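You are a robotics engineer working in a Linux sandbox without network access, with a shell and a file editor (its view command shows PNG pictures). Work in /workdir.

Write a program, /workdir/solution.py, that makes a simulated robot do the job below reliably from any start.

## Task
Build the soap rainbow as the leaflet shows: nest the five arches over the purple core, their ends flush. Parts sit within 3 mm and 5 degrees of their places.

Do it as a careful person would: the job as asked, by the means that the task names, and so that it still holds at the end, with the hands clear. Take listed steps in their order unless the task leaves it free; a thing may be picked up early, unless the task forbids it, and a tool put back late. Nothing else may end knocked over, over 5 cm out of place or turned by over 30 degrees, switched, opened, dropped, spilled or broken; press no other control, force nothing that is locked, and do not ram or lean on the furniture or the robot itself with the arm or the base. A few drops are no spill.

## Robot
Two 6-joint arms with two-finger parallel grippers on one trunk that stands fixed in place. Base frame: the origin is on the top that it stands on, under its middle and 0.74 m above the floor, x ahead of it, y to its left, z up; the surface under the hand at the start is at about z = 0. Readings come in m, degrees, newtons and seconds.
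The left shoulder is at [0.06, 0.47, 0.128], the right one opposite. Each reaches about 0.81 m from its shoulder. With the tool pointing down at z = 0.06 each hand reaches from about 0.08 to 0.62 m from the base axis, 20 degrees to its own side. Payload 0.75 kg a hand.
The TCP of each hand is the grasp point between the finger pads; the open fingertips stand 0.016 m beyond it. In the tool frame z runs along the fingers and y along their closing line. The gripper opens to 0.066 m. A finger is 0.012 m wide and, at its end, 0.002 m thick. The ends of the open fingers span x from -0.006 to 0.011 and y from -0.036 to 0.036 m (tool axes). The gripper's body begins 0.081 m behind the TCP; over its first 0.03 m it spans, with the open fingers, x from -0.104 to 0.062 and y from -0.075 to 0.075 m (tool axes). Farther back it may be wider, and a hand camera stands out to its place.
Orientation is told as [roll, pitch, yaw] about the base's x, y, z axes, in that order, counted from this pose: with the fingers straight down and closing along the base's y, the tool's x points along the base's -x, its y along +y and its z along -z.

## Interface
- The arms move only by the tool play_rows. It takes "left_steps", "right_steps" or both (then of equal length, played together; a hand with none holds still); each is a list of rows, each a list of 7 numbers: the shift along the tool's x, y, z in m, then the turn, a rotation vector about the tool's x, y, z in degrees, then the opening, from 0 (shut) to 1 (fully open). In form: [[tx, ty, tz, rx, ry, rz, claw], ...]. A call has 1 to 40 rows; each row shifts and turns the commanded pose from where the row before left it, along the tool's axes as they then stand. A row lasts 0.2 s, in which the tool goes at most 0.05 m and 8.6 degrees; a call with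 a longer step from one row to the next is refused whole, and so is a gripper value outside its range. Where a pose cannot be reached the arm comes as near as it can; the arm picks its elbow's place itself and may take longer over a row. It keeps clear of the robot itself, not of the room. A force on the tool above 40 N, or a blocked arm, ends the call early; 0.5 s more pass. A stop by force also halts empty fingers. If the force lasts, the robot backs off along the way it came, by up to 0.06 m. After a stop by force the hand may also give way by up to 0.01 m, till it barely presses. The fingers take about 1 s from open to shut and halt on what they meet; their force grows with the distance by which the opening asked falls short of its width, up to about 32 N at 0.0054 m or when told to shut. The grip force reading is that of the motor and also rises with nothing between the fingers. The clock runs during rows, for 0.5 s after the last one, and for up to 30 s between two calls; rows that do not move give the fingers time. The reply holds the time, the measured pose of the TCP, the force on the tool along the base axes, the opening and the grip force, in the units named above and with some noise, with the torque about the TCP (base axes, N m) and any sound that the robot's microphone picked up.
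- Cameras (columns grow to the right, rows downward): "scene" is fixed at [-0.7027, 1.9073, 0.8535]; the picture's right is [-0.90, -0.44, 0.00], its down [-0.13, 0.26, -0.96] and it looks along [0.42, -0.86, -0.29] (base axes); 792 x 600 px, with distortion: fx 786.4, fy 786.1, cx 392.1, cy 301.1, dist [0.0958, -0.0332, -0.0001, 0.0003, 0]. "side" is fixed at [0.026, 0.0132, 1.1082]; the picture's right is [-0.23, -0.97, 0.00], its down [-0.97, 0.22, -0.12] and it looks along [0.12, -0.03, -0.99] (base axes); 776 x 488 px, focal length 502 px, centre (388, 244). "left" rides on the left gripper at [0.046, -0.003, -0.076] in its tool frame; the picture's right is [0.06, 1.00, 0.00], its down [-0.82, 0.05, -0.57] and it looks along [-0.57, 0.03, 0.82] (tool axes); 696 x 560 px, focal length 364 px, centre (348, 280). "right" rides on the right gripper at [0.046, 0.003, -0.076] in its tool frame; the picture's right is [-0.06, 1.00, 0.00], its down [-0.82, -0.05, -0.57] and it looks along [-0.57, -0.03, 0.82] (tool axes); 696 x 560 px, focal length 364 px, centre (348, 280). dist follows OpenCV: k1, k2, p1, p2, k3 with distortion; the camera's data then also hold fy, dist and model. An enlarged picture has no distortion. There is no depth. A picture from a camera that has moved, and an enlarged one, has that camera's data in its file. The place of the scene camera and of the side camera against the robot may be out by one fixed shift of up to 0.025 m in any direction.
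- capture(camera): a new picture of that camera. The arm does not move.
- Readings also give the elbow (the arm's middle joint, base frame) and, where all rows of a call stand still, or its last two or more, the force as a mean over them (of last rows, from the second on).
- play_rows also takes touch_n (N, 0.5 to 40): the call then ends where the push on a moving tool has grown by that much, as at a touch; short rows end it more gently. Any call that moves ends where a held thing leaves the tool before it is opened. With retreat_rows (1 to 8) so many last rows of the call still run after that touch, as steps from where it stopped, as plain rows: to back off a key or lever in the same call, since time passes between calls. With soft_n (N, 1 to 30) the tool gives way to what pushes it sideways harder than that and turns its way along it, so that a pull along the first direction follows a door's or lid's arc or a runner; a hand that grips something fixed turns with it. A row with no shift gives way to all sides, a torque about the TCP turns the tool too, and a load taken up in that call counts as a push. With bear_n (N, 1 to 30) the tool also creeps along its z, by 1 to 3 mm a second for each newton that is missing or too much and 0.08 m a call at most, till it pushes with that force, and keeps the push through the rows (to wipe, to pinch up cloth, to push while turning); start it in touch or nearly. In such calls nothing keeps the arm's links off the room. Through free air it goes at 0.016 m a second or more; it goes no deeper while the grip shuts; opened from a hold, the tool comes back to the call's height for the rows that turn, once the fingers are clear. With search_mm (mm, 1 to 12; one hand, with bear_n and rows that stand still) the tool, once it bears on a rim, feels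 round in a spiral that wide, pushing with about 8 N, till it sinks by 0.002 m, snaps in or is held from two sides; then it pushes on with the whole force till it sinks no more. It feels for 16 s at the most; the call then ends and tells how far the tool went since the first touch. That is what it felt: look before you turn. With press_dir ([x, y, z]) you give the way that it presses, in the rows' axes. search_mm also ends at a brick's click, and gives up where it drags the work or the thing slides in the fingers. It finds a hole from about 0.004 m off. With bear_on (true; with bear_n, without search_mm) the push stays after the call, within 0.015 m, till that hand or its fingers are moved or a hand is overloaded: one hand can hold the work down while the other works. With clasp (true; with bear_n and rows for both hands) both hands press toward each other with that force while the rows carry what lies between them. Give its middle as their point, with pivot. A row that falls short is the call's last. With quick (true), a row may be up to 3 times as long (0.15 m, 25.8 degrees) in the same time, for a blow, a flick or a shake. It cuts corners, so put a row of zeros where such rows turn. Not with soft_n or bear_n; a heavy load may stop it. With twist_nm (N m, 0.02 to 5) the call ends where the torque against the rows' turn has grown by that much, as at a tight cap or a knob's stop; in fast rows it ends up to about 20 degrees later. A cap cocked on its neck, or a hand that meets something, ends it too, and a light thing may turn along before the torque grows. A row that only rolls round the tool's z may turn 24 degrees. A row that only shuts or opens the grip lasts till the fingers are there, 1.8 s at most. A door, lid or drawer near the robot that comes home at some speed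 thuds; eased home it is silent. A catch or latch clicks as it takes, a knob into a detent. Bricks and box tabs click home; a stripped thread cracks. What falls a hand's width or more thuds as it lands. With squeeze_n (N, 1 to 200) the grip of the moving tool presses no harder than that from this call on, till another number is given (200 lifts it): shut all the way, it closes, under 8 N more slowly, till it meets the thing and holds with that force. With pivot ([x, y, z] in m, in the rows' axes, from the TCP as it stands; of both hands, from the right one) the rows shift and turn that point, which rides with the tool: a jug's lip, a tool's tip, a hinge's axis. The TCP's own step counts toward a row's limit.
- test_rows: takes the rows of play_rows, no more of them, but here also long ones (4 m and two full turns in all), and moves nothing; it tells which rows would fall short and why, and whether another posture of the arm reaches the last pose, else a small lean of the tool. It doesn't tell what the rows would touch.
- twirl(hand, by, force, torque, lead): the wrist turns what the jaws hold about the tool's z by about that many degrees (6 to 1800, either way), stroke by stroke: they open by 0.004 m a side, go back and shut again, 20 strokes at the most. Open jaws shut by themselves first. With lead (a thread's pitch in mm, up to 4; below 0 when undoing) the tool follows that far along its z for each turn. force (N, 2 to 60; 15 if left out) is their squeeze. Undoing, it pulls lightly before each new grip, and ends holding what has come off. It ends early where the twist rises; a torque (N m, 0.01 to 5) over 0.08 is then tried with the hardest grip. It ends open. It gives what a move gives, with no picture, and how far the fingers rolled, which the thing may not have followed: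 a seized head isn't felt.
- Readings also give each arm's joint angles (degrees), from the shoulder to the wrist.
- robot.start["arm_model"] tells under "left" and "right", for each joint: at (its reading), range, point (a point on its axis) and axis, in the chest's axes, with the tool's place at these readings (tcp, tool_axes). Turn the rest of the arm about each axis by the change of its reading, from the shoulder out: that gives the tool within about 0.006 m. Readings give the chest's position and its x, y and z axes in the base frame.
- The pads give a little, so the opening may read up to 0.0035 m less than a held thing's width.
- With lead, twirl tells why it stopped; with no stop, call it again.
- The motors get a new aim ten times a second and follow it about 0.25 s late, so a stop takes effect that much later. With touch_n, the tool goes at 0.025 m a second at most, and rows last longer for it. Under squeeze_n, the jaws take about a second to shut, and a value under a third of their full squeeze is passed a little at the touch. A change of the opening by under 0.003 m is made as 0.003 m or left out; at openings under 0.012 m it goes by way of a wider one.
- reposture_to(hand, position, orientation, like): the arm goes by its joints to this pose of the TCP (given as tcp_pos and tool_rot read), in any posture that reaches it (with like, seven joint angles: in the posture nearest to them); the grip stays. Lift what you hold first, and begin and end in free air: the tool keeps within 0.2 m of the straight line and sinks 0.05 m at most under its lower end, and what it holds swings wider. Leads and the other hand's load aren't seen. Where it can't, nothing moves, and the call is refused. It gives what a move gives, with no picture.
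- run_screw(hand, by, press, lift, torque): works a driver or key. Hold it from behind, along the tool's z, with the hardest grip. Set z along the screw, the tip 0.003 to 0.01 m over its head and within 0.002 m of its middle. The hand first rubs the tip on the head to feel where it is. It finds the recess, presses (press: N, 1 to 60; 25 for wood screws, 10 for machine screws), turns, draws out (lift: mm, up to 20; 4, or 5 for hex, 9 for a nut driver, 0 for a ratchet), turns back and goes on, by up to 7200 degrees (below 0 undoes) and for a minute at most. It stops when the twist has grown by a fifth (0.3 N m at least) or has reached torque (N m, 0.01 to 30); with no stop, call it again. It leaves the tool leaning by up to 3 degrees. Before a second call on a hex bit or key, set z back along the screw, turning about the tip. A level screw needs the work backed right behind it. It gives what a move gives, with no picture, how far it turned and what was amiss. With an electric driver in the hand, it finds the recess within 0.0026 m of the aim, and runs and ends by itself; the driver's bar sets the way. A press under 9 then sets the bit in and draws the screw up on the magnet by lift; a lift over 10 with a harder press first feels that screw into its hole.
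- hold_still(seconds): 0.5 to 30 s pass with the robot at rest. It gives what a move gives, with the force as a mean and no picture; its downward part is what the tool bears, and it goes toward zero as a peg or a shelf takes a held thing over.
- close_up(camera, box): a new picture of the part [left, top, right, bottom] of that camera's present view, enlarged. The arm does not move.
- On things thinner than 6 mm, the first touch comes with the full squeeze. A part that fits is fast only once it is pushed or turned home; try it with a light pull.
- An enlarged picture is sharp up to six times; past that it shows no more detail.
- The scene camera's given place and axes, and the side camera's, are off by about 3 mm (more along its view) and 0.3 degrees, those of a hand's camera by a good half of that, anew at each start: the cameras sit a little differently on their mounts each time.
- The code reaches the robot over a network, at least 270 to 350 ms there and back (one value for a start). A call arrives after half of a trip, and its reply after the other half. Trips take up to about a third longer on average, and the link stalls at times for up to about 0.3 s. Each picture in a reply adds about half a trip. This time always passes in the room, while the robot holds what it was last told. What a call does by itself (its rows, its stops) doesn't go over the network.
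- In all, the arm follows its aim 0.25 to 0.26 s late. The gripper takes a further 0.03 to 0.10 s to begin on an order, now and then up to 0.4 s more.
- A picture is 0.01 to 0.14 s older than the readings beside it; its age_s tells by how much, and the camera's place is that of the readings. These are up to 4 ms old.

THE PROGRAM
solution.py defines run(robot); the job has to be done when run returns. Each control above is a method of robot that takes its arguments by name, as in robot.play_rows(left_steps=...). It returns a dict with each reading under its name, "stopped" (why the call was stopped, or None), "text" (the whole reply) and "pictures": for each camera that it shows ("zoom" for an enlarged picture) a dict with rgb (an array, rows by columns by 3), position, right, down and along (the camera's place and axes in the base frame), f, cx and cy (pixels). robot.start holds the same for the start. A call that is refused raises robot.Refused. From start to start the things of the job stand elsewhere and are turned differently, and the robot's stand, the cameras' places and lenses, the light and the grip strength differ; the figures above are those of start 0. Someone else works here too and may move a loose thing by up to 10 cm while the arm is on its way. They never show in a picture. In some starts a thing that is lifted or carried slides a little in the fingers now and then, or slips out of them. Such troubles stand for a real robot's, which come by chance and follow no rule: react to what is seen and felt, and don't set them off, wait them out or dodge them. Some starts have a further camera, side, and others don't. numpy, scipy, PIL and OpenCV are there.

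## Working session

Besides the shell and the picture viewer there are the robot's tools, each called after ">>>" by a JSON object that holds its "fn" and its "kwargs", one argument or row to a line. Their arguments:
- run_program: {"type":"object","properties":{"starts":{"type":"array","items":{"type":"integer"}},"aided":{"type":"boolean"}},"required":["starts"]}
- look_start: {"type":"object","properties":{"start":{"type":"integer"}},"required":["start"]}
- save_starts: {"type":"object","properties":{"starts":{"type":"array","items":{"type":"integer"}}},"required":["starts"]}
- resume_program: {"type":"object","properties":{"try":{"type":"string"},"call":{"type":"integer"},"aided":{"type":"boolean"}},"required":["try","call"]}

Start 0 reads:
clock: 0.0
left_tcp_pos: [0.3956, 0.4684, 0.2453]
left_tool_rot: [0.1, 1.1, -0.1]
left_wrist_force: [0.1, 0.5, -0.3]
left_torque: [0.01, 0.0, -0.02]
left_opening: 0.066
left_finger_force: 0.1
left_joint angles: [0.3, -3.8, 0.0, 91.1, -0.1, 93.8, 0.2]
left_elbow: [0.0999, 0.4698, 0.4309]
right_tcp_pos: [0.2841, -0.3953, 0.252]
right_tool_rot: [-0.3, 0.9, 0.0]
right_wrist_force: [-0.3, 0.0, -0.9]
right_torque: [-0.02, 0.04, 0.02]
right_opening: 0.066
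right_finger_force: 0.0
right_joint angles: [18.4, -22.4, 0.0, 107.9, 0.0, 95.6, 18.3]
right_elbow: [0.0041, -0.4891, 0.4281]
chest position: [-0.0, -0.0001, 0.1279]
chest axes: [[1.0, 0.0, 0.0], [0.0, 1.0, 0.0], [0.0, 0.0, 1.0]]
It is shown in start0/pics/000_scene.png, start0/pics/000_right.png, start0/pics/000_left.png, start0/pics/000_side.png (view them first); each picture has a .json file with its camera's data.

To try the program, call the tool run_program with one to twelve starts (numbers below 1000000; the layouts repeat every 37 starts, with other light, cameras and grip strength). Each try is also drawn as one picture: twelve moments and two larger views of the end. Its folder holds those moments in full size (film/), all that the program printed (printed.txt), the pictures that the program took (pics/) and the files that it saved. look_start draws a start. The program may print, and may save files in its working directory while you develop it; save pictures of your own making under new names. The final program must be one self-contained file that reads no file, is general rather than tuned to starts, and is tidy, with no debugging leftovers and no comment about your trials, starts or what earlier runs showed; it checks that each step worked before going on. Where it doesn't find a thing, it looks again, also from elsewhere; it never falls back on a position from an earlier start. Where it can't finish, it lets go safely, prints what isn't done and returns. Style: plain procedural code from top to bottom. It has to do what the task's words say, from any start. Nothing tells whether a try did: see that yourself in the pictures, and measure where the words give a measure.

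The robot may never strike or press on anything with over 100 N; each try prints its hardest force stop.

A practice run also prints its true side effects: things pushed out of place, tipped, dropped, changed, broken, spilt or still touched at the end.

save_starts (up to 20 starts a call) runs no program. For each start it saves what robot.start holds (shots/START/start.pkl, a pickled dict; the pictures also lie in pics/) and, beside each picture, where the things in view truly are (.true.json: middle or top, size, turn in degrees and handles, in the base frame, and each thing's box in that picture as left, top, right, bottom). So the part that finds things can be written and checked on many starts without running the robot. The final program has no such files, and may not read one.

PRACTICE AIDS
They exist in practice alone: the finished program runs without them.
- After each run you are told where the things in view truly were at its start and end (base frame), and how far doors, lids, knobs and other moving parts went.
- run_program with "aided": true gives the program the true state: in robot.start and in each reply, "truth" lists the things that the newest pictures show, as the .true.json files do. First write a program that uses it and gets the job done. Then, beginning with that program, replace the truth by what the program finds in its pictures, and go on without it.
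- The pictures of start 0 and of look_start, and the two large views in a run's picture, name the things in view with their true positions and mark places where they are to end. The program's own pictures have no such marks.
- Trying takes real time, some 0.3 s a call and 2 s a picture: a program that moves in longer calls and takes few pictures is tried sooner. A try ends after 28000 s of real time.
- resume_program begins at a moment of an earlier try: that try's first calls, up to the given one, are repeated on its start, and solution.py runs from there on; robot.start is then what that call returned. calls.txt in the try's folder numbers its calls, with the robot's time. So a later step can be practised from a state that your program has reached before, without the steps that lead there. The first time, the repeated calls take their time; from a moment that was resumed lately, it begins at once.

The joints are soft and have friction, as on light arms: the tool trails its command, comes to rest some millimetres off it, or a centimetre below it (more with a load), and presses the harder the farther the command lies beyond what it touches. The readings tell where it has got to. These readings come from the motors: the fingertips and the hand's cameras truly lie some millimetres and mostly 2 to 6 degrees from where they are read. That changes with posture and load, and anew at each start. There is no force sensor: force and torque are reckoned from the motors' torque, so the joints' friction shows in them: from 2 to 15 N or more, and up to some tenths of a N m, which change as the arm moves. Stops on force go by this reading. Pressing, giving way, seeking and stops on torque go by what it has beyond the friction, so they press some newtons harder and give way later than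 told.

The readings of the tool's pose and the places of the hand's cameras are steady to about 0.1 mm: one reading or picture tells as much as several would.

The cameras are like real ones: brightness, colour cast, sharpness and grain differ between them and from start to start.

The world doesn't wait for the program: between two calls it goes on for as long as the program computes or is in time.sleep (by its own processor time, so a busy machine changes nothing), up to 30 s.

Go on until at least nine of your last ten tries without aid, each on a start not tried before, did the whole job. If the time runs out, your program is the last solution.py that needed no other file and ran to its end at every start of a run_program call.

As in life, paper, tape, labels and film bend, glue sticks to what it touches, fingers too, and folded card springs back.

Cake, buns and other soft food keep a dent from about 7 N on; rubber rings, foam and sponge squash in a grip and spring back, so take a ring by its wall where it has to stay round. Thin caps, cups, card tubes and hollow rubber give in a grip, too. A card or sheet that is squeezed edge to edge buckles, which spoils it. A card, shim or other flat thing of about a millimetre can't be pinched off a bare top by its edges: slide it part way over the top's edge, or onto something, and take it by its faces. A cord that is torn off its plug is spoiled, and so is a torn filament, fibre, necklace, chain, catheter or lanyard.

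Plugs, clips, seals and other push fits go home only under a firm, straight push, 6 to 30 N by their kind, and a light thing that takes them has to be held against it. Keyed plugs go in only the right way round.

```bash
cd /workdir; ls -laR . | head -50; for f in start0/pics/*.json; do echo $f; cat $f; echo; done
```

```text
.:
total 16
drwxr-xr-x  4 agent agent 4096 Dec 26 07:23 .
drwxr-xr-x 22 root  root  4096 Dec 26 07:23 ..
drwxr-xr-x  2 agent agent 4096 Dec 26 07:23 pics
drwxr-xr-x  3 agent agent 4096 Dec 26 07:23 start0

./pics:
total 8
drwxr-xr-x 2 agent agent 4096 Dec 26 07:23 .
drwxr-xr-x 4 agent agent 4096 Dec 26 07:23 ..

./start0:
total 12
drwxr-xr-x 3 agent agent 4096 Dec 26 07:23 .
drwxr-xr-x 4 agent agent 4096 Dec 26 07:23 ..
drwxr-xr-x 2 agent agent 4096 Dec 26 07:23 pics

./start0/pics:
total 2132
drwxr-xr-x 2 agent agent   4096 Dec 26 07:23 .
drwxr-xr-x 3 agent agent   4096 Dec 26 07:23 ..
-rw-r--r-- 1 agent agent    197 Jan  1  1970 000_left.json
-rw-r--r-- 1 agent agent 431172 Jan  1  1970 000_left.png
-rw-r--r-- 1 agent agent    200 Jan  1  1970 000_right.json
-rw-r--r-- 1 agent agent 510965 Jan  1  1970 000_right.png
-rw-r--r-- 1 agent agent    279 Jan  1  1970 000_scene.json
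-rw-r--r-- 1 agent agent 682941 Jan  1  1970 000_scene.png
-rw-r--r-- 1 agent agent    197 Jan  1  1970 000_side.json
-rw-r--r-- 1 agent agent 524674 Jan  1  1970 000_side.png
start0/pics/000_left.json
{"position": [0.3504, 0.4662, 0.3225], "right": [-0.0586, 0.9983, 0.0018], "down": [0.8284, 0.0477, 0.5581], "along": [0.557, 0.0343, -0.8298], "f": 363.5, "cx": 348.0, "cy": 280.0, "age_s": 0.051}
start0/pics/000_right.json
{"position": [0.2381, -0.3926, 0.3288], "right": [0.059, 0.9982, -0.0062], "down": [0.8265, -0.0455, 0.5612], "along": [0.5598, -0.0383, -0.8277], "f": 363.5, "cx": 348.0, "cy": 280.0, "age_s": 0.023}
start0/pics/000_scene.json
{"position": [-0.7027, 1.9073, 0.8535], "right": [-0.8977, -0.4405, 0.0], "down": [-0.1285, 0.2618, -0.9565], "along": [0.4214, -0.8587, -0.2916], "f": 786.4, "cx": 392.1, "cy": 301.1, "fy": 786.1, "dist": [0.0958, -0.0332, -0.0001, 0.0003, 0], "model": "radial", "age_s": 0.053}
start0/pics/000_side.json
{"position": [0.026, 0.0132, 1.1082], "right": [-0.2263, -0.9741, 0.0], "down": [-0.9666, 0.2246, -0.1238], "along": [0.1206, -0.028, -0.9923], "f": 502.1, "cx": 388.0, "cy": 244.0, "age_s": 0.031}
```

View /workdir/start0/pics/000_scene.png

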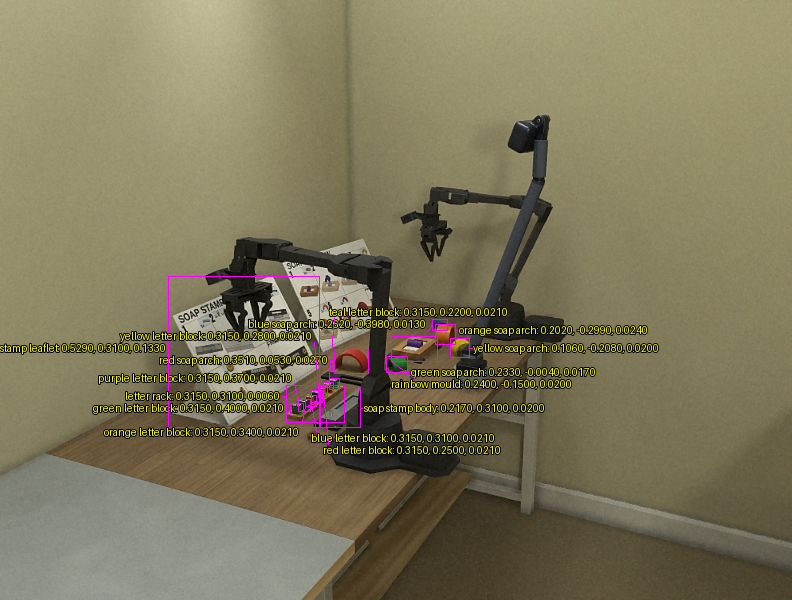

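View /workdir/start0/pics/000_right.png

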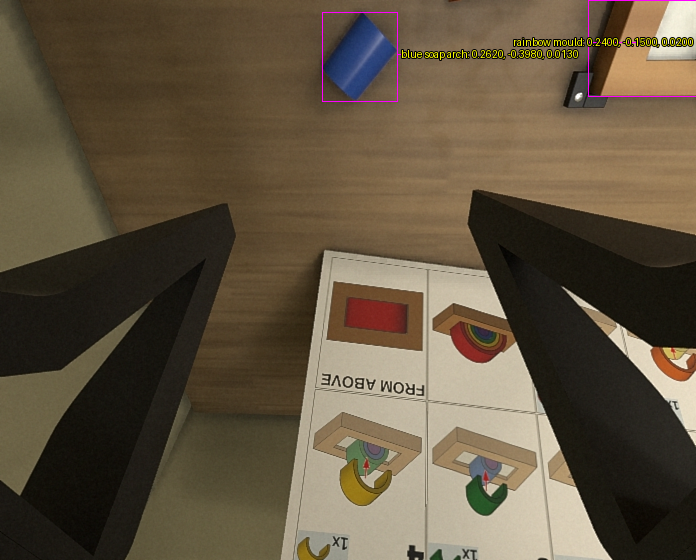

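View /workdir/start0/pics/000_left.png

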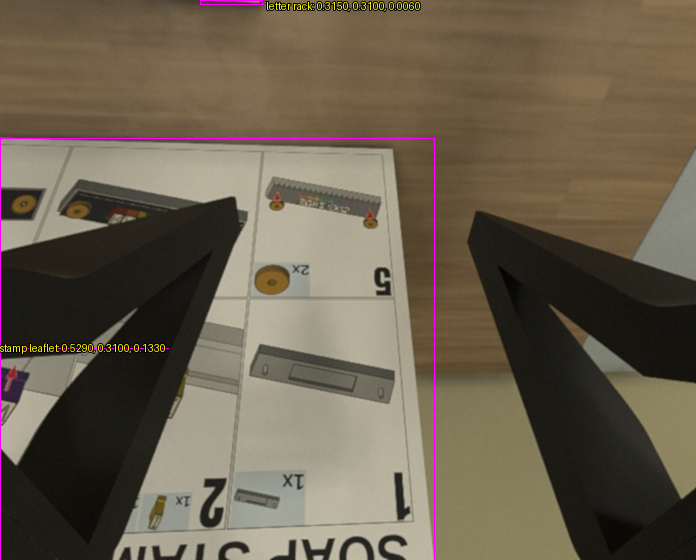

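View /workdir/start0/pics/000_side.png

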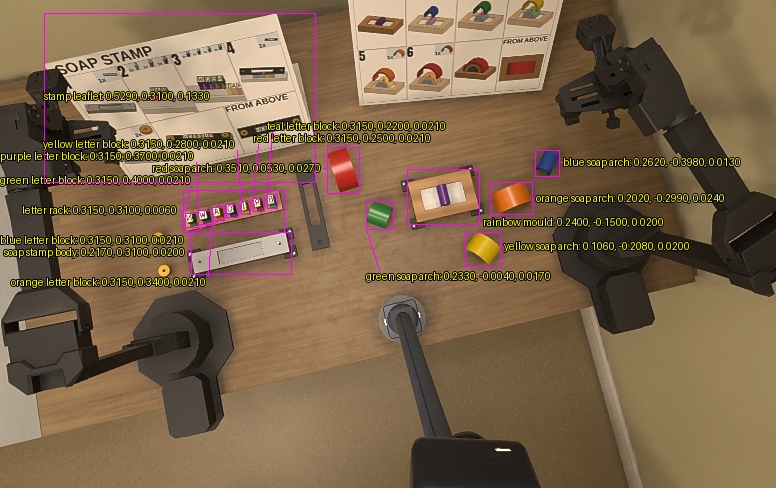

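>>> {"fn": "save_starts", "kwargs": {
  "starts": [0,1,2,3,4,5,6,7,8,9,10,11,12,13,14,15,16,17,18,19]
}}

```text
shots/0: start.pkl, pics/000_scene.true.json, pics/000_right.true.json, pics/000_left.true.json, pics/000_side.true.json
shots/1: start.pkl, pics/000_scene.true.json, pics/000_right.true.json, pics/000_left.true.json, pics/000_side.true.json
shots/2: start.pkl, pics/000_scene.true.json, pics/000_right.true.json, pics/000_left.true.json, pics/000_side.true.json
shots/3: start.pkl, pics/000_scene.true.json, pics/000_right.true.json, pics/000_left.true.json, pics/000_side.true.json
shots/4: start.pkl, pics/000_scene.true.json, pics/000_right.true.json, pics/000_left.true.json, pics/000_side.true.json
shots/5: start.pkl, pics/000_scene.true.json, pics/000_right.true.json, pics/000_left.true.json, pics/000_side.true.json
shots/6: start.pkl, pics/000_scene.true.json, pics/000_right.true.json, pics/000_left.true.json, pics/000_side.true.json
shots/7: start.pkl, pics/000_scene.true.json, pics/000_right.true.json, pics/000_left.true.json, pics/000_side.true.json
shots/8: start.pkl, pics/000_scene.true.json, pics/000_right.true.json, pics/000_left.true.json, pics/000_side.true.json
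shots/9: start.pkl, pics/000_scene.true.json, pics/000_right.true.json, pics/000_left.true.json, pics/000_side.true.json
shots/10: start.pkl, pics/000_scene.true.json, pics/000_right.true.json, pics/000_left.true.json, pics/000_side.true.json
shots/11: start.pkl, pics/000_scene.true.json, pics/000_right.true.json, pics/000_left.true.json, pics/000_side.true.json
shots/12: start.pkl, pics/000_scene.true.json, pics/000_right.true.json, pics/000_left.true.json, pics/000_side.true.json
shots/13: start.pkl, pics/000_scene.true.json, pics/000_right.true.json, pics/000_left.true.json, pics/000_side.true.json
shots/14: start.pkl, pics/000_scene.true.json, pics/000_right.true.json, pics/000_left.true.json, pics/000_side.true.json
shots/15: start.pkl, pics/000_scene.true.json, pics/000_right.true.json, pics/000_left.true.json, pics/000_side.true.json
shots/16: start.pkl, pics/000_scene.true.json, pics/000_right.true.json, pics/000_left.true.json, pics/000_side.true.json
shots/17: start.pkl, pics/000_scene.true.json, pics/000_right.true.json, pics/000_left.true.json, pics/000_side.true.json
shots/18: start.pkl, pics/000_scene.true.json, pics/000_right.true.json, pics/000_left.true.json, pics/000_side.true.json
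shots/19: start.pkl, pics/000_scene.true.json, pics/000_right.true.json, pics/000_left.true.json, pics/000_side.true.json
```

```bash
cd /workdir; ls -R shots | head -40; python3 -c "import sys,numpy,scipy,cv2,PIL;print(sys.version,numpy.__version__,scipy.__version__,cv2.__version__)"; nproc; free -g; pip list 2>/dev/null
```

```text
shots:
0
1
10
11
12
13
14
15
16
17
18
19
2
3
4
5
6
7
8
9

shots/0:
pics
start.pkl

shots/0/pics:
000_left.json
000_left.png
000_left.true.json
000_right.json
000_right.png
000_right.true.json
000_scene.json
000_scene.png
000_scene.true.json
000_side.json
000_side.png
000_side.true.json

3.13.15 (main, Aug  5 2026, 12:25:43) [GCC 15.3.0] 2.3.5 1.16.1 4.12.0
2
               total        used        free      shared  buff/cache   available
Mem:               3           0           3           0           0           3
Swap:              0           0           0
```

```bash
cd /workdir; for f in shots/0/pics/*.true.json; do echo $f; cat $f; echo; done; python3 - <<'E'
import pickle,numpy as np
s=pickle.load(open('shots/0/start.pkl','rb'))
for k,v in s.items():
    if k=='pictures':
        for c,p in v.items(): print(c,{a:(b if a!='rgb' else b.shape) for a,b in p.items()})
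    else: print(k,':',v)
E
which gcc cc g++ clang; python3 -c "import matplotlib" ; python3 -c "import mujoco"; python3 -c "import numba"
```

```text
shots/0/pics/000_left.true.json
{"time_s": 0.0, "things": [{"name": "blue soap arch", "centre": [0.262, -0.398, 0.013], "size": [0.036, 0.045, 0.026], "yaw": -132.0, "tilt": 0, "foot_top_z": [0.0, 0.026]}, {"name": "green soap arch", "centre": [0.233, -0.004, 0.017], "size": [0.05, 0.045, 0.033], "yaw": 147.0, "tilt": 0, "foot_top_z": [0.0, 0.033]}, {"name": "yellow soap arch", "centre": [0.106, -0.208, 0.02], "size": [0.064, 0.045, 0.04], "yaw": 40.0, "tilt": 0, "foot_top_z": [0.0, 0.04]}, {"name": "orange soap arch", "centre": [0.202, -0.299, 0.024], "size": [0.078, 0.045, 0.047], "yaw": 97.0, "tilt": 0, "foot_top_z": [0.0, 0.047]}, {"name": "red soap arch", "centre": [0.351, 0.053, 0.027], "size": [0.092, 0.045, 0.054], "yaw": -174.0, "tilt": 0, "foot_top_z": [0.0, 0.054]}, {"name": "green letter block", "centre": [0.315, 0.4, 0.021], "size": [0.014, 0.028, 0.029], "yaw": -90.0, "tilt": 0, "foot_top_z": [0.006, 0.035]}, {"name": "purple letter block", "centre": [0.315, 0.37, 0.021], "size": [0.017, 0.028, 0.029], "yaw": -90.0, "tilt": 0, "foot_top_z": [0.006, 0.035]}, {"name": "stamp leaflet", "centre": [0.529, 0.31, 0.133], "size": [0.42, 0.193, 0.265], "yaw": -90.0, "tilt": 0, "foot_top_z": [0.0, 0.265], "box": [0, 138, 434, 560]}, {"name": "orange letter block", "centre": [0.315, 0.34, 0.021], "size": [0.014, 0.028, 0.029], "yaw": -90.0, "tilt": 0, "foot_top_z": [0.006, 0.035]}, {"name": "blue letter block", "centre": [0.315, 0.31, 0.021], "size": [0.014, 0.028, 0.029], "yaw": -90.0, "tilt": 0, "foot_top_z": [0.006, 0.035]}, {"name": "letter rack", "centre": [0.315, 0.31, 0.006], "size": [0.216, 0.044, 0.012], "yaw":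 -90.0, "tilt": 0, "foot_top_z": [0.0, 0.012], "box": [200, 0, 262, 4]}, {"name": "yellow letter block", "centre": [0.315, 0.28, 0.021], "size": [0.01, 0.028, 0.029], "yaw": -90.0, "tilt": 0, "foot_top_z": [0.006, 0.035]}, {"name": "red letter block", "centre": [0.315, 0.25, 0.021], "size": [0.013, 0.028, 0.029], "yaw": -90.0, "tilt": 0, "foot_top_z": [0.006, 0.035]}, {"name": "soap stamp body", "centre": [0.217, 0.31, 0.02], "size": [0.21, 0.044, 0.04], "yaw": -90.0, "tilt": 0, "foot_top_z": [0.0, 0.04]}, {"name": "rainbow mould", "centre": [0.24, -0.15, 0.02], "size": [0.14, 0.092, 0.039], "yaw": -90.0, "tilt": 0, "foot_top_z": [0.0, 0.039]}, {"name": "teal letter block", "centre": [0.315, 0.22, 0.021], "size": [0.013, 0.028, 0.029], "yaw": -90.0, "tilt": 0, "foot_top_z": [0.006, 0.035]}]}
shots/0/pics/000_right.true.json
{"time_s": 0.0, "things": [{"name": "blue soap arch", "centre": [0.262, -0.398, 0.013], "size": [0.036, 0.045, 0.026], "yaw": -132.0, "tilt": 0, "foot_top_z": [0.0, 0.026], "box": [322, 12, 397, 101]}, {"name": "green soap arch", "centre": [0.233, -0.004, 0.017], "size": [0.05, 0.045, 0.033], "yaw": 147.0, "tilt": 0, "foot_top_z": [0.0, 0.033]}, {"name": "yellow soap arch", "centre": [0.106, -0.208, 0.02], "size": [0.064, 0.045, 0.04], "yaw": 40.0, "tilt": 0, "foot_top_z": [0.0, 0.04]}, {"name": "orange soap arch", "centre": [0.202, -0.299, 0.024], "size": [0.078, 0.045, 0.047], "yaw": 97.0, "tilt": 0, "foot_top_z": [0.0, 0.047]}, {"name": "red soap arch", "centre": [0.351, 0.053, 0.027], "size": [0.092, 0.045, 0.054], "yaw": -174.0, "tilt": 0, "foot_top_z": [0.0, 0.054]}, {"name": "green letter block", "centre": [0.315, 0.4, 0.021], "size": [0.014, 0.028, 0.029], "yaw": -90.0, "tilt": 0, "foot_top_z": [0.006, 0.035]}, {"name": "purple letter block",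 "centre": [0.315, 0.37, 0.021], "size": [0.017, 0.028, 0.029], "yaw": -90.0, "tilt": 0, "foot_top_z": [0.006, 0.035]}, {"name": "stamp leaflet", "centre": [0.529, 0.31, 0.133], "size": [0.42, 0.193, 0.265], "yaw": -90.0, "tilt": 0, "foot_top_z": [0.0, 0.265]}, {"name": "orange letter block", "centre": [0.315, 0.34, 0.021], "size": [0.014, 0.028, 0.029], "yaw": -90.0, "tilt": 0, "foot_top_z": [0.006, 0.035]}, {"name": "blue letter block", "centre": [0.315, 0.31, 0.021], "size": [0.014, 0.028, 0.029], "yaw": -90.0, "tilt": 0, "foot_top_z": [0.006, 0.035]}, {"name": "letter rack", "centre": [0.315, 0.31, 0.006], "size": [0.216, 0.044, 0.012], "yaw": -90.0, "tilt": 0, "foot_top_z": [0.0, 0.012]}, {"name": "yellow letter block", "centre": [0.315, 0.28, 0.021], "size": [0.01, 0.028, 0.029], "yaw": -90.0, "tilt": 0, "foot_top_z": [0.006, 0.035]}, {"name": "red letter block", "centre": [0.315, 0.25, 0.021], "size": [0.013, 0.028, 0.029], "yaw": -90.0, "tilt": 0, "foot_top_z": [0.006, 0.035]}, {"name": "soap stamp body", "centre": [0.217, 0.31, 0.02], "size": [0.21, 0.044, 0.04], "yaw": -90.0, "tilt": 0, "foot_top_z": [0.0, 0.04]}, {"name": "rainbow mould", "centre": [0.24, -0.15, 0.02], "size": [0.14, 0.092, 0.039], "yaw": -90.0, "tilt": 0, "foot_top_z": [0.0, 0.039], "box": [588, 0, 696, 96]}, {"name": "teal letter block", "centre": [0.315, 0.22, 0.021], "size": [0.013, 0.028, 0.029], "yaw": -90.0, "tilt": 0, "foot_top_z": [0.006, 0.035]}]}
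shots/0/pics/000_scene.true.json
{"time_s": 0.0, "things": [{"name": "blue soap arch", "centre": [0.262, -0.398, 0.013], "size": [0.036, 0.045, 0.026], "yaw": -132.0, "tilt": 0, "foot_top_z": [0.0, 0.026], "box": [432, 319, 447, 330]}, {"name": "green soap arch", "centre": [0.233, -0.004, 0.017], "size": [0.05, 0.045, 0.033], "yaw": 147.0, "tilt": 0, "foot_top_z": [0.0, 0.033], "box": [386, 356, 407, 372]}, {"name": "yellow soap arch", "centre": [0.106, -0.208, 0.02], "size": [0.064, 0.045, 0.04], "yaw": 40.0, "tilt": 0, "foot_top_z": [0.0, 0.04], "box": [450, 338, 469, 357]}, {"name": "orange soap arch", "centre": [0.202, -0.299, 0.024], "size": [0.078, 0.045, 0.047], "yaw": 97.0, "tilt": 0, "foot_top_z": [0.0, 0.047], "box": [435, 324, 455, 344]}, {"name": "red soap arch", "centre": [0.351, 0.053, 0.027], "size": [0.092, 0.045, 0.054], "yaw": -174.0, "tilt": 0, "foot_top_z": [0.0, 0.054], "box": [334, 349, 368, 373]}, {"name": "green letter block", "centre": [0.315, 0.4, 0.021], "size": [0.014, 0.028, 0.029], "yaw": -90.0, "tilt": 0, "foot_top_z": [0.006, 0.035], "box": [290, 403, 303, 415]}, {"name": "purple letter block", "centre": [0.315, 0.37, 0.021], "size": [0.017, 0.028, 0.029], "yaw": -90.0, "tilt": 0, "foot_top_z": [0.006, 0.035], "box": [298, 399, 310, 411]}, {"name": "stamp leaflet", "centre": [0.529, 0.31, 0.133], "size": [0.42, 0.193, 0.265], "yaw": -90.0, "tilt": 0, "foot_top_z": [0.0, 0.265], "box": [168, 276, 319, 427]}, {"name": "orange letter block", "centre": [0.315, 0.34, 0.021], "size": [0.014, 0.028, 0.029], "yaw": -90.0, "tilt": 0, "foot_top_z": [0.006, 0.035], "box": [305, 395, 316, 406]}, {"name": "blue letter block", "centre": [0.315, 0.31, 0.021], "size": [0.014, 0.028, 0.029], "yaw": -90.0, "tilt": 0, "foot_top_z": [0.006, 0.035], "box": [311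, 390, 322, 402]}, {"name": "letter rack", "centre": [0.315, 0.31, 0.006], "size": [0.216, 0.044, 0.012], "yaw": -90.0, "tilt": 0, "foot_top_z": [0.0, 0.012], "box": [286, 385, 344, 422]}, {"name": "yellow letter block", "centre": [0.315, 0.28, 0.021], "size": [0.01, 0.028, 0.029], "yaw": -90.0, "tilt": 0, "foot_top_z": [0.006, 0.035], "box": [318, 386, 327, 397]}, {"name": "red letter block", "centre": [0.315, 0.25, 0.021], "size": [0.013, 0.028, 0.029], "yaw": -90.0, "tilt": 0, "foot_top_z": [0.006, 0.035], "box": [323, 382, 333, 393]}, {"name": "soap stamp body", "centre": [0.217, 0.31, 0.02], "size": [0.21, 0.044, 0.04], "yaw": -90.0, "tilt": 0, "foot_top_z": [0.0, 0.04], "box": [320, 387, 360, 427]}, {"name": "rainbow mould", "centre": [0.24, -0.15, 0.02], "size": [0.14, 0.092, 0.039], "yaw": -90.0, "tilt": 0, "foot_top_z": [0.0, 0.039], "box": [391, 336, 437, 361]}, {"name": "teal letter block", "centre": [0.315, 0.22, 0.021], "size": [0.013, 0.028, 0.029], "yaw": -90.0, "tilt": 0, "foot_top_z": [0.006, 0.035], "box": [329, 378, 339, 389]}]}
shots/0/pics/000_side.true.json
{"time_s": 0.0, "things": [{"name": "blue soap arch", "centre": [0.262, -0.398, 0.013], "size": [0.036, 0.045, 0.026], "yaw": -132.0, "tilt": 0, "foot_top_z": [0.0, 0.026], "box": [535, 150, 559, 176]}, {"name": "green soap arch", "centre": [0.233, -0.004, 0.017], "size": [0.05, 0.045, 0.033], "yaw": 147.0, "tilt": 0, "foot_top_z": [0.0, 0.033], "box": [366, 201, 393, 229]}, {"name": "yellow soap arch", "centre": [0.106, -0.208, 0.02], "size": [0.064, 0.045, 0.04], "yaw": 40.0, "tilt": 0, "foot_top_z": [0.0, 0.04], "box": [465, 232, 500, 266]}, {"name": "orange soap arch", "centre": [0.202, -0.299, 0.024], "size": [0.078, 0.045, 0.047], "yaw": 97.0, "tilt": 0, "foot_top_z": [0.0, 0.047], "box": [491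, 182, 532, 214]}, {"name": "red soap arch", "centre": [0.351, 0.053, 0.027], "size": [0.092, 0.045, 0.054], "yaw": -174.0, "tilt": 0, "foot_top_z": [0.0, 0.054], "box": [327, 147, 359, 193]}, {"name": "green letter block", "centre": [0.315, 0.4, 0.021], "size": [0.014, 0.028, 0.029], "yaw": -90.0, "tilt": 0, "foot_top_z": [0.006, 0.035], "box": [185, 213, 198, 227]}, {"name": "purple letter block", "centre": [0.315, 0.37, 0.021], "size": [0.017, 0.028, 0.029], "yaw": -90.0, "tilt": 0, "foot_top_z": [0.006, 0.035], "box": [198, 210, 212, 224]}, {"name": "stamp leaflet", "centre": [0.529, 0.31, 0.133], "size": [0.42, 0.193, 0.265], "yaw": -90.0, "tilt": 0, "foot_top_z": [0.0, 0.265], "box": [44, 13, 315, 182]}, {"name": "orange letter block", "centre": [0.315, 0.34, 0.021], "size": [0.014, 0.028, 0.029], "yaw": -90.0, "tilt": 0, "foot_top_z": [0.006, 0.035], "box": [212, 207, 224, 220]}, {"name": "blue letter block", "centre": [0.315, 0.31, 0.021], "size": [0.014, 0.028, 0.029], "yaw": -90.0, "tilt": 0, "foot_top_z": [0.006, 0.035], "box": [226, 204, 238, 217]}, {"name": "letter rack", "centre": [0.315, 0.31, 0.006], "size": [0.216, 0.044, 0.012], "yaw": -90.0, "tilt": 0, "foot_top_z": [0.0, 0.012], "box": [183, 190, 284, 232]}, {"name": "yellow letter block", "centre": [0.315, 0.28, 0.021], "size": [0.01, 0.028, 0.029], "yaw": -90.0, "tilt": 0, "foot_top_z": [0.006, 0.035], "box": [241, 201, 250, 214]}, {"name": "red letter block", "centre": [0.315, 0.25, 0.021], "size": [0.013, 0.028, 0.029], "yaw": -90.0, "tilt": 0, "foot_top_z": [0.006, 0.035], "box": [253, 198, 264, 211]}, {"name": "soap stamp body", "centre": [0.217, 0.31, 0.02], "size": [0.21, 0.044, 0.04], "yaw": -90.0, "tilt": 0, "foot_top_z": [0.0, 0.04], "box": [191, 232, 291, 274]}, {"name": "rainbow mould", "centre":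 [0.24, -0.15, 0.02], "size": [0.14, 0.092, 0.039], "yaw": -90.0, "tilt": 0, "foot_top_z": [0.0, 0.039], "box": [407, 169, 479, 224]}, {"name": "teal letter block", "centre": [0.315, 0.22, 0.021], "size": [0.013, 0.028, 0.029], "yaw": -90.0, "tilt": 0, "foot_top_z": [0.006, 0.035], "box": [267, 194, 277, 208]}]}
stopped : None
text : clock: 0.0
left_tcp_pos: [0.3956, 0.4684, 0.2453]
left_tool_rot: [0.1, 1.1, -0.1]
left_wrist_force: [0.1, 0.5, -0.3]
left_torque: [0.01, 0.0, -0.02]
left_opening: 0.066
left_finger_force: 0.1
left_joint angles: [0.3, -3.8, 0.0, 91.1, -0.1, 93.8, 0.2]
left_elbow: [0.0999, 0.4698, 0.4309]
right_tcp_pos: [0.2841, -0.3953, 0.252]
right_tool_rot: [-0.3, 0.9, 0.0]
right_wrist_force: [-0.3, 0.0, -0.9]
right_torque: [-0.02, 0.04, 0.02]
right_opening: 0.066
right_finger_force: 0.0
right_joint angles: [18.4, -22.4, 0.0, 107.9, 0.0, 95.6, 18.3]
right_elbow: [0.0041, -0.4891, 0.4281]
chest position: [-0.0, -0.0001, 0.1279]
chest axes: [[1.0, 0.0, 0.0], [0.0, 1.0, 0.0], [0.0, 0.0, 1.0]]
clock : 0.0
left_tcp_pos : [0.3956, 0.4684, 0.2453]
left_tool_rot : [0.1, 1.1, -0.1]
left_wrist_force : [0.1, 0.5, -0.3]
left_torque : [0.01, 0.0, -0.02]
left_opening : 0.066
left_finger_force : 0.1
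left_joint angles : [0.3, -3.8, 0.0, 91.1, -0.1, 93.8, 0.2]
left_elbow : [0.0999, 0.4698, 0.4309]
right_tcp_pos : [0.2841, -0.3953, 0.252]
right_tool_rot : [-0.3, 0.9, 0.0]
right_wrist_force : [-0.3, 0.0, -0.9]
right_torque : [-0.02, 0.04, 0.02]
right_opening : 0.066
right_finger_force : 0.0
right_joint angles : [18.4, -22.4, 0.0, 107.9, 0.0, 95.6, 18.3]
right_elbow : [0.0041, -0.4891, 0.4281]
chest position : [-0.0, -0.0001, 0.1279]
chest axes : [[1.0, 0.0, 0.0], [0.0, 1.0, 0.0], [0.0, 0.0, 1.0]]
scene {'position': array([-0.7027,  1.9073,  0.8535]), 'right': array([-0.8977, -0.4405,  0.    ]), 'down': array([-0.1285,  0.2618, -0.9565]), 'along': array([ 0.4214, -0.8587, -0.2916]), 'f': 786.4, 'cx': 392.1, 'cy': 301.1, 'fy': 786.1, 'dist': array([ 0.0958, -0.0332, -0.0001,  0.0003,  0.    ]), 'model': 'radial', 'age_s': 0.053, 'rgb': (600, 792, 3)}
right {'position': array([ 0.2381, -0.3926,  0.3288]), 'right': array([ 0.059 ,  0.9982, -0.0062]), 'down': array([ 0.8265, -0.0455,  0.5612]), 'along': array([ 0.5598, -0.0383, -0.8277]), 'f': 363.5, 'cx': 348.0, 'cy': 280.0, 'age_s': 0.023, 'rgb': (560, 696, 3)}
left {'position': array([0.3504, 0.4662, 0.3225]), 'right': array([-0.0586,  0.9983,  0.0018]), 'down': array([0.8284, 0.0477, 0.5581]), 'along': array([ 0.557 ,  0.0343, -0.8298]), 'f': 363.5, 'cx': 348.0, 'cy': 280.0, 'age_s': 0.051, 'rgb': (560, 696, 3)}
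side {'position': array([0.026 , 0.0132, 1.1082]), 'right': array([-0.2263, -0.9741,  0.    ]), 'down': array([-0.9666,  0.2246, -0.1238]), 'along': array([ 0.1206, -0.028 , -0.9923]), 'f': 502.1, 'cx': 388.0, 'cy': 244.0, 'age_s': 0.031, 'rgb': (488, 776, 3)}
arm_model : {'left': {'at': [0.33, -3.77, 0.0, 91.15, -0.06, 93.77, 0.21], 'range': [[-175.0, 175.0], [-104.0, 70.0], [0.0, 0.0], [2.0, 178.0], [-175.0, 175.0], [-105.0, 126.0], [-175.0, 175.0]], 'point': [[0.06, 0.47, -0.048], [0.06, 0.47, 0.0], [0.06, 0.47, 0.0], [0.0997, 0.4698, 0.3033], [0.2995, 0.4686, 0.3125], [0.3994, 0.468, 0.317], [0.3973, 0.4682, 0.2123]], 'axis': [[0.0, 0.0, -1.0], [0.0058, 1.0, 0.0], [0.0, 0.0, 0.0], [0.0058, 1.0, 0.0], [-0.9989, 0.0058, -0.0458], [0.0057, 1.0, 0.001], [0.0199, -0.0011, 0.9998]], 'slides': [False, False, False, False, False, False, False], 'tcp': [0.3955, 0.4683, 0.1173], 'tool_axes': [[-0.9998, 0.0012, 0.0191], [0.0013, 1.0, 0.0011], [-0.0191, 0.0011, -0.9998]]}, 'right': {'at': [18.35, -22.44, 0.0, 107.87, 0.05, 95.57, 18.29], 'range': [[-175.0, 175.0], [-104.0, 70.0], [0.0, 0.0], [2.0, 178.0], [-175.0, 175.0], [-105.0, 126.0], [-175.0, 175.0]], 'point': [[0.06, -0.47, -0.048], [0.06, -0.47, 0.0], [0.06, -0.47, 0.0], [0.0036, -0.4887, 0.3001], [0.1928, -0.426, 0.316], [0.2874, -0.3946, 0.3239], [0.2856, -0.3951, 0.2192]], 'axis': [[0.0, 0.0, 1.0], [-0.3149, 0.9491, 0.0], [0.0, 0.0, 0.0], [-0.3149, 0.9491, 0.0], [0.9461, 0.3139, 0.0796], [-0.3149, 0.9491, 0.0008], [-0.0169, -0.0048, -0.9998]], 'slides': [False, False, False, False, False, False, False], 'tcp': [0.2841, -0.3955, 0.1242], 'tool_axes': [[-0.9999, -0.0003, 0.0161], [-0.0003, 1.0, -0.0048], [-0.0161, -0.0048, -0.9999]]}}which: no gcc in (/usr/local/sbin:/usr/local/bin:/usr/sbin:/usr/bin:/sbin:/bin)
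which: no cc in (/usr/local/sbin:/usr/local/bin:/usr/sbin:/usr/bin:/sbin:/bin)
which: no g++ in (/usr/local/sbin:/usr/local/bin:/usr/sbin:/usr/bin:/sbin:/bin)
which: no clang in (/usr/local/sbin:/usr/local/bin:/usr/sbin:/usr/bin:/sbin:/bin)
Traceback (most recent call last):
  File "<string>", line 1, in <module>
    import matplotlib
ModuleNotFoundError: No module named 'matplotlib'
Traceback (most recent call last):
  File "<string>", line 1, in <module>
    import numba
ModuleNotFoundError: No module named 'numba'
```

>>> {"fn": "save_starts", "kwargs": {
  "starts": [20,21,22,23,24,25,26,27,28,29,30,31,32,33,34,35,36]
}}

```text
shots/20: start.pkl, pics/000_scene.true.json, pics/000_right.true.json, pics/000_left.true.json, pics/000_side.true.json
shots/21: start.pkl, pics/000_scene.true.json, pics/000_right.true.json, pics/000_left.true.json, pics/000_side.true.json
shots/22: start.pkl, pics/000_scene.true.json, pics/000_right.true.json, pics/000_left.true.json, pics/000_side.true.json
shots/23: start.pkl, pics/000_scene.true.json, pics/000_right.true.json, pics/000_left.true.json, pics/000_side.true.json
shots/24: start.pkl, pics/000_scene.true.json, pics/000_right.true.json, pics/000_left.true.json, pics/000_side.true.json
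shots/25: start.pkl, pics/000_scene.true.json, pics/000_right.true.json, pics/000_left.true.json, pics/000_side.true.json
shots/26: start.pkl, pics/000_scene.true.json, pics/000_right.true.json, pics/000_left.true.json, pics/000_side.true.json
shots/27: start.pkl, pics/000_scene.true.json, pics/000_right.true.json, pics/000_left.true.json, pics/000_side.true.json
shots/28: start.pkl, pics/000_scene.true.json, pics/000_right.true.json, pics/000_left.true.json, pics/000_side.true.json
shots/29: start.pkl, pics/000_scene.true.json, pics/000_right.true.json, pics/000_left.true.json, pics/000_side.true.json
shots/30: start.pkl, pics/000_scene.true.json, pics/000_right.true.json, pics/000_left.true.json, pics/000_side.true.json
shots/31: start.pkl, pics/000_scene.true.json, pics/000_right.true.json, pics/000_left.true.json, pics/000_side.true.json
shots/32: start.pkl, pics/000_scene.true.json, pics/000_right.true.json, pics/000_left.true.json, pics/000_side.true.json
shots/33: start.pkl, pics/000_scene.true.json, pics/000_right.true.json, pics/000_left.true.json, pics/000_side.true.json
shots/34: start.pkl, pics/000_scene.true.json, pics/000_right.true.json, pics/000_left.true.json, pics/000_side.true.json
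shots/35: start.pkl, pics/000_scene.true.json, pics/000_right.true.json, pics/000_left.true.json, pics/000_side.true.json
shots/36: start.pkl, pics/000_scene.true.json, pics/000_right.true.json, pics/000_left.true.json, pics/000_side.true.json
```

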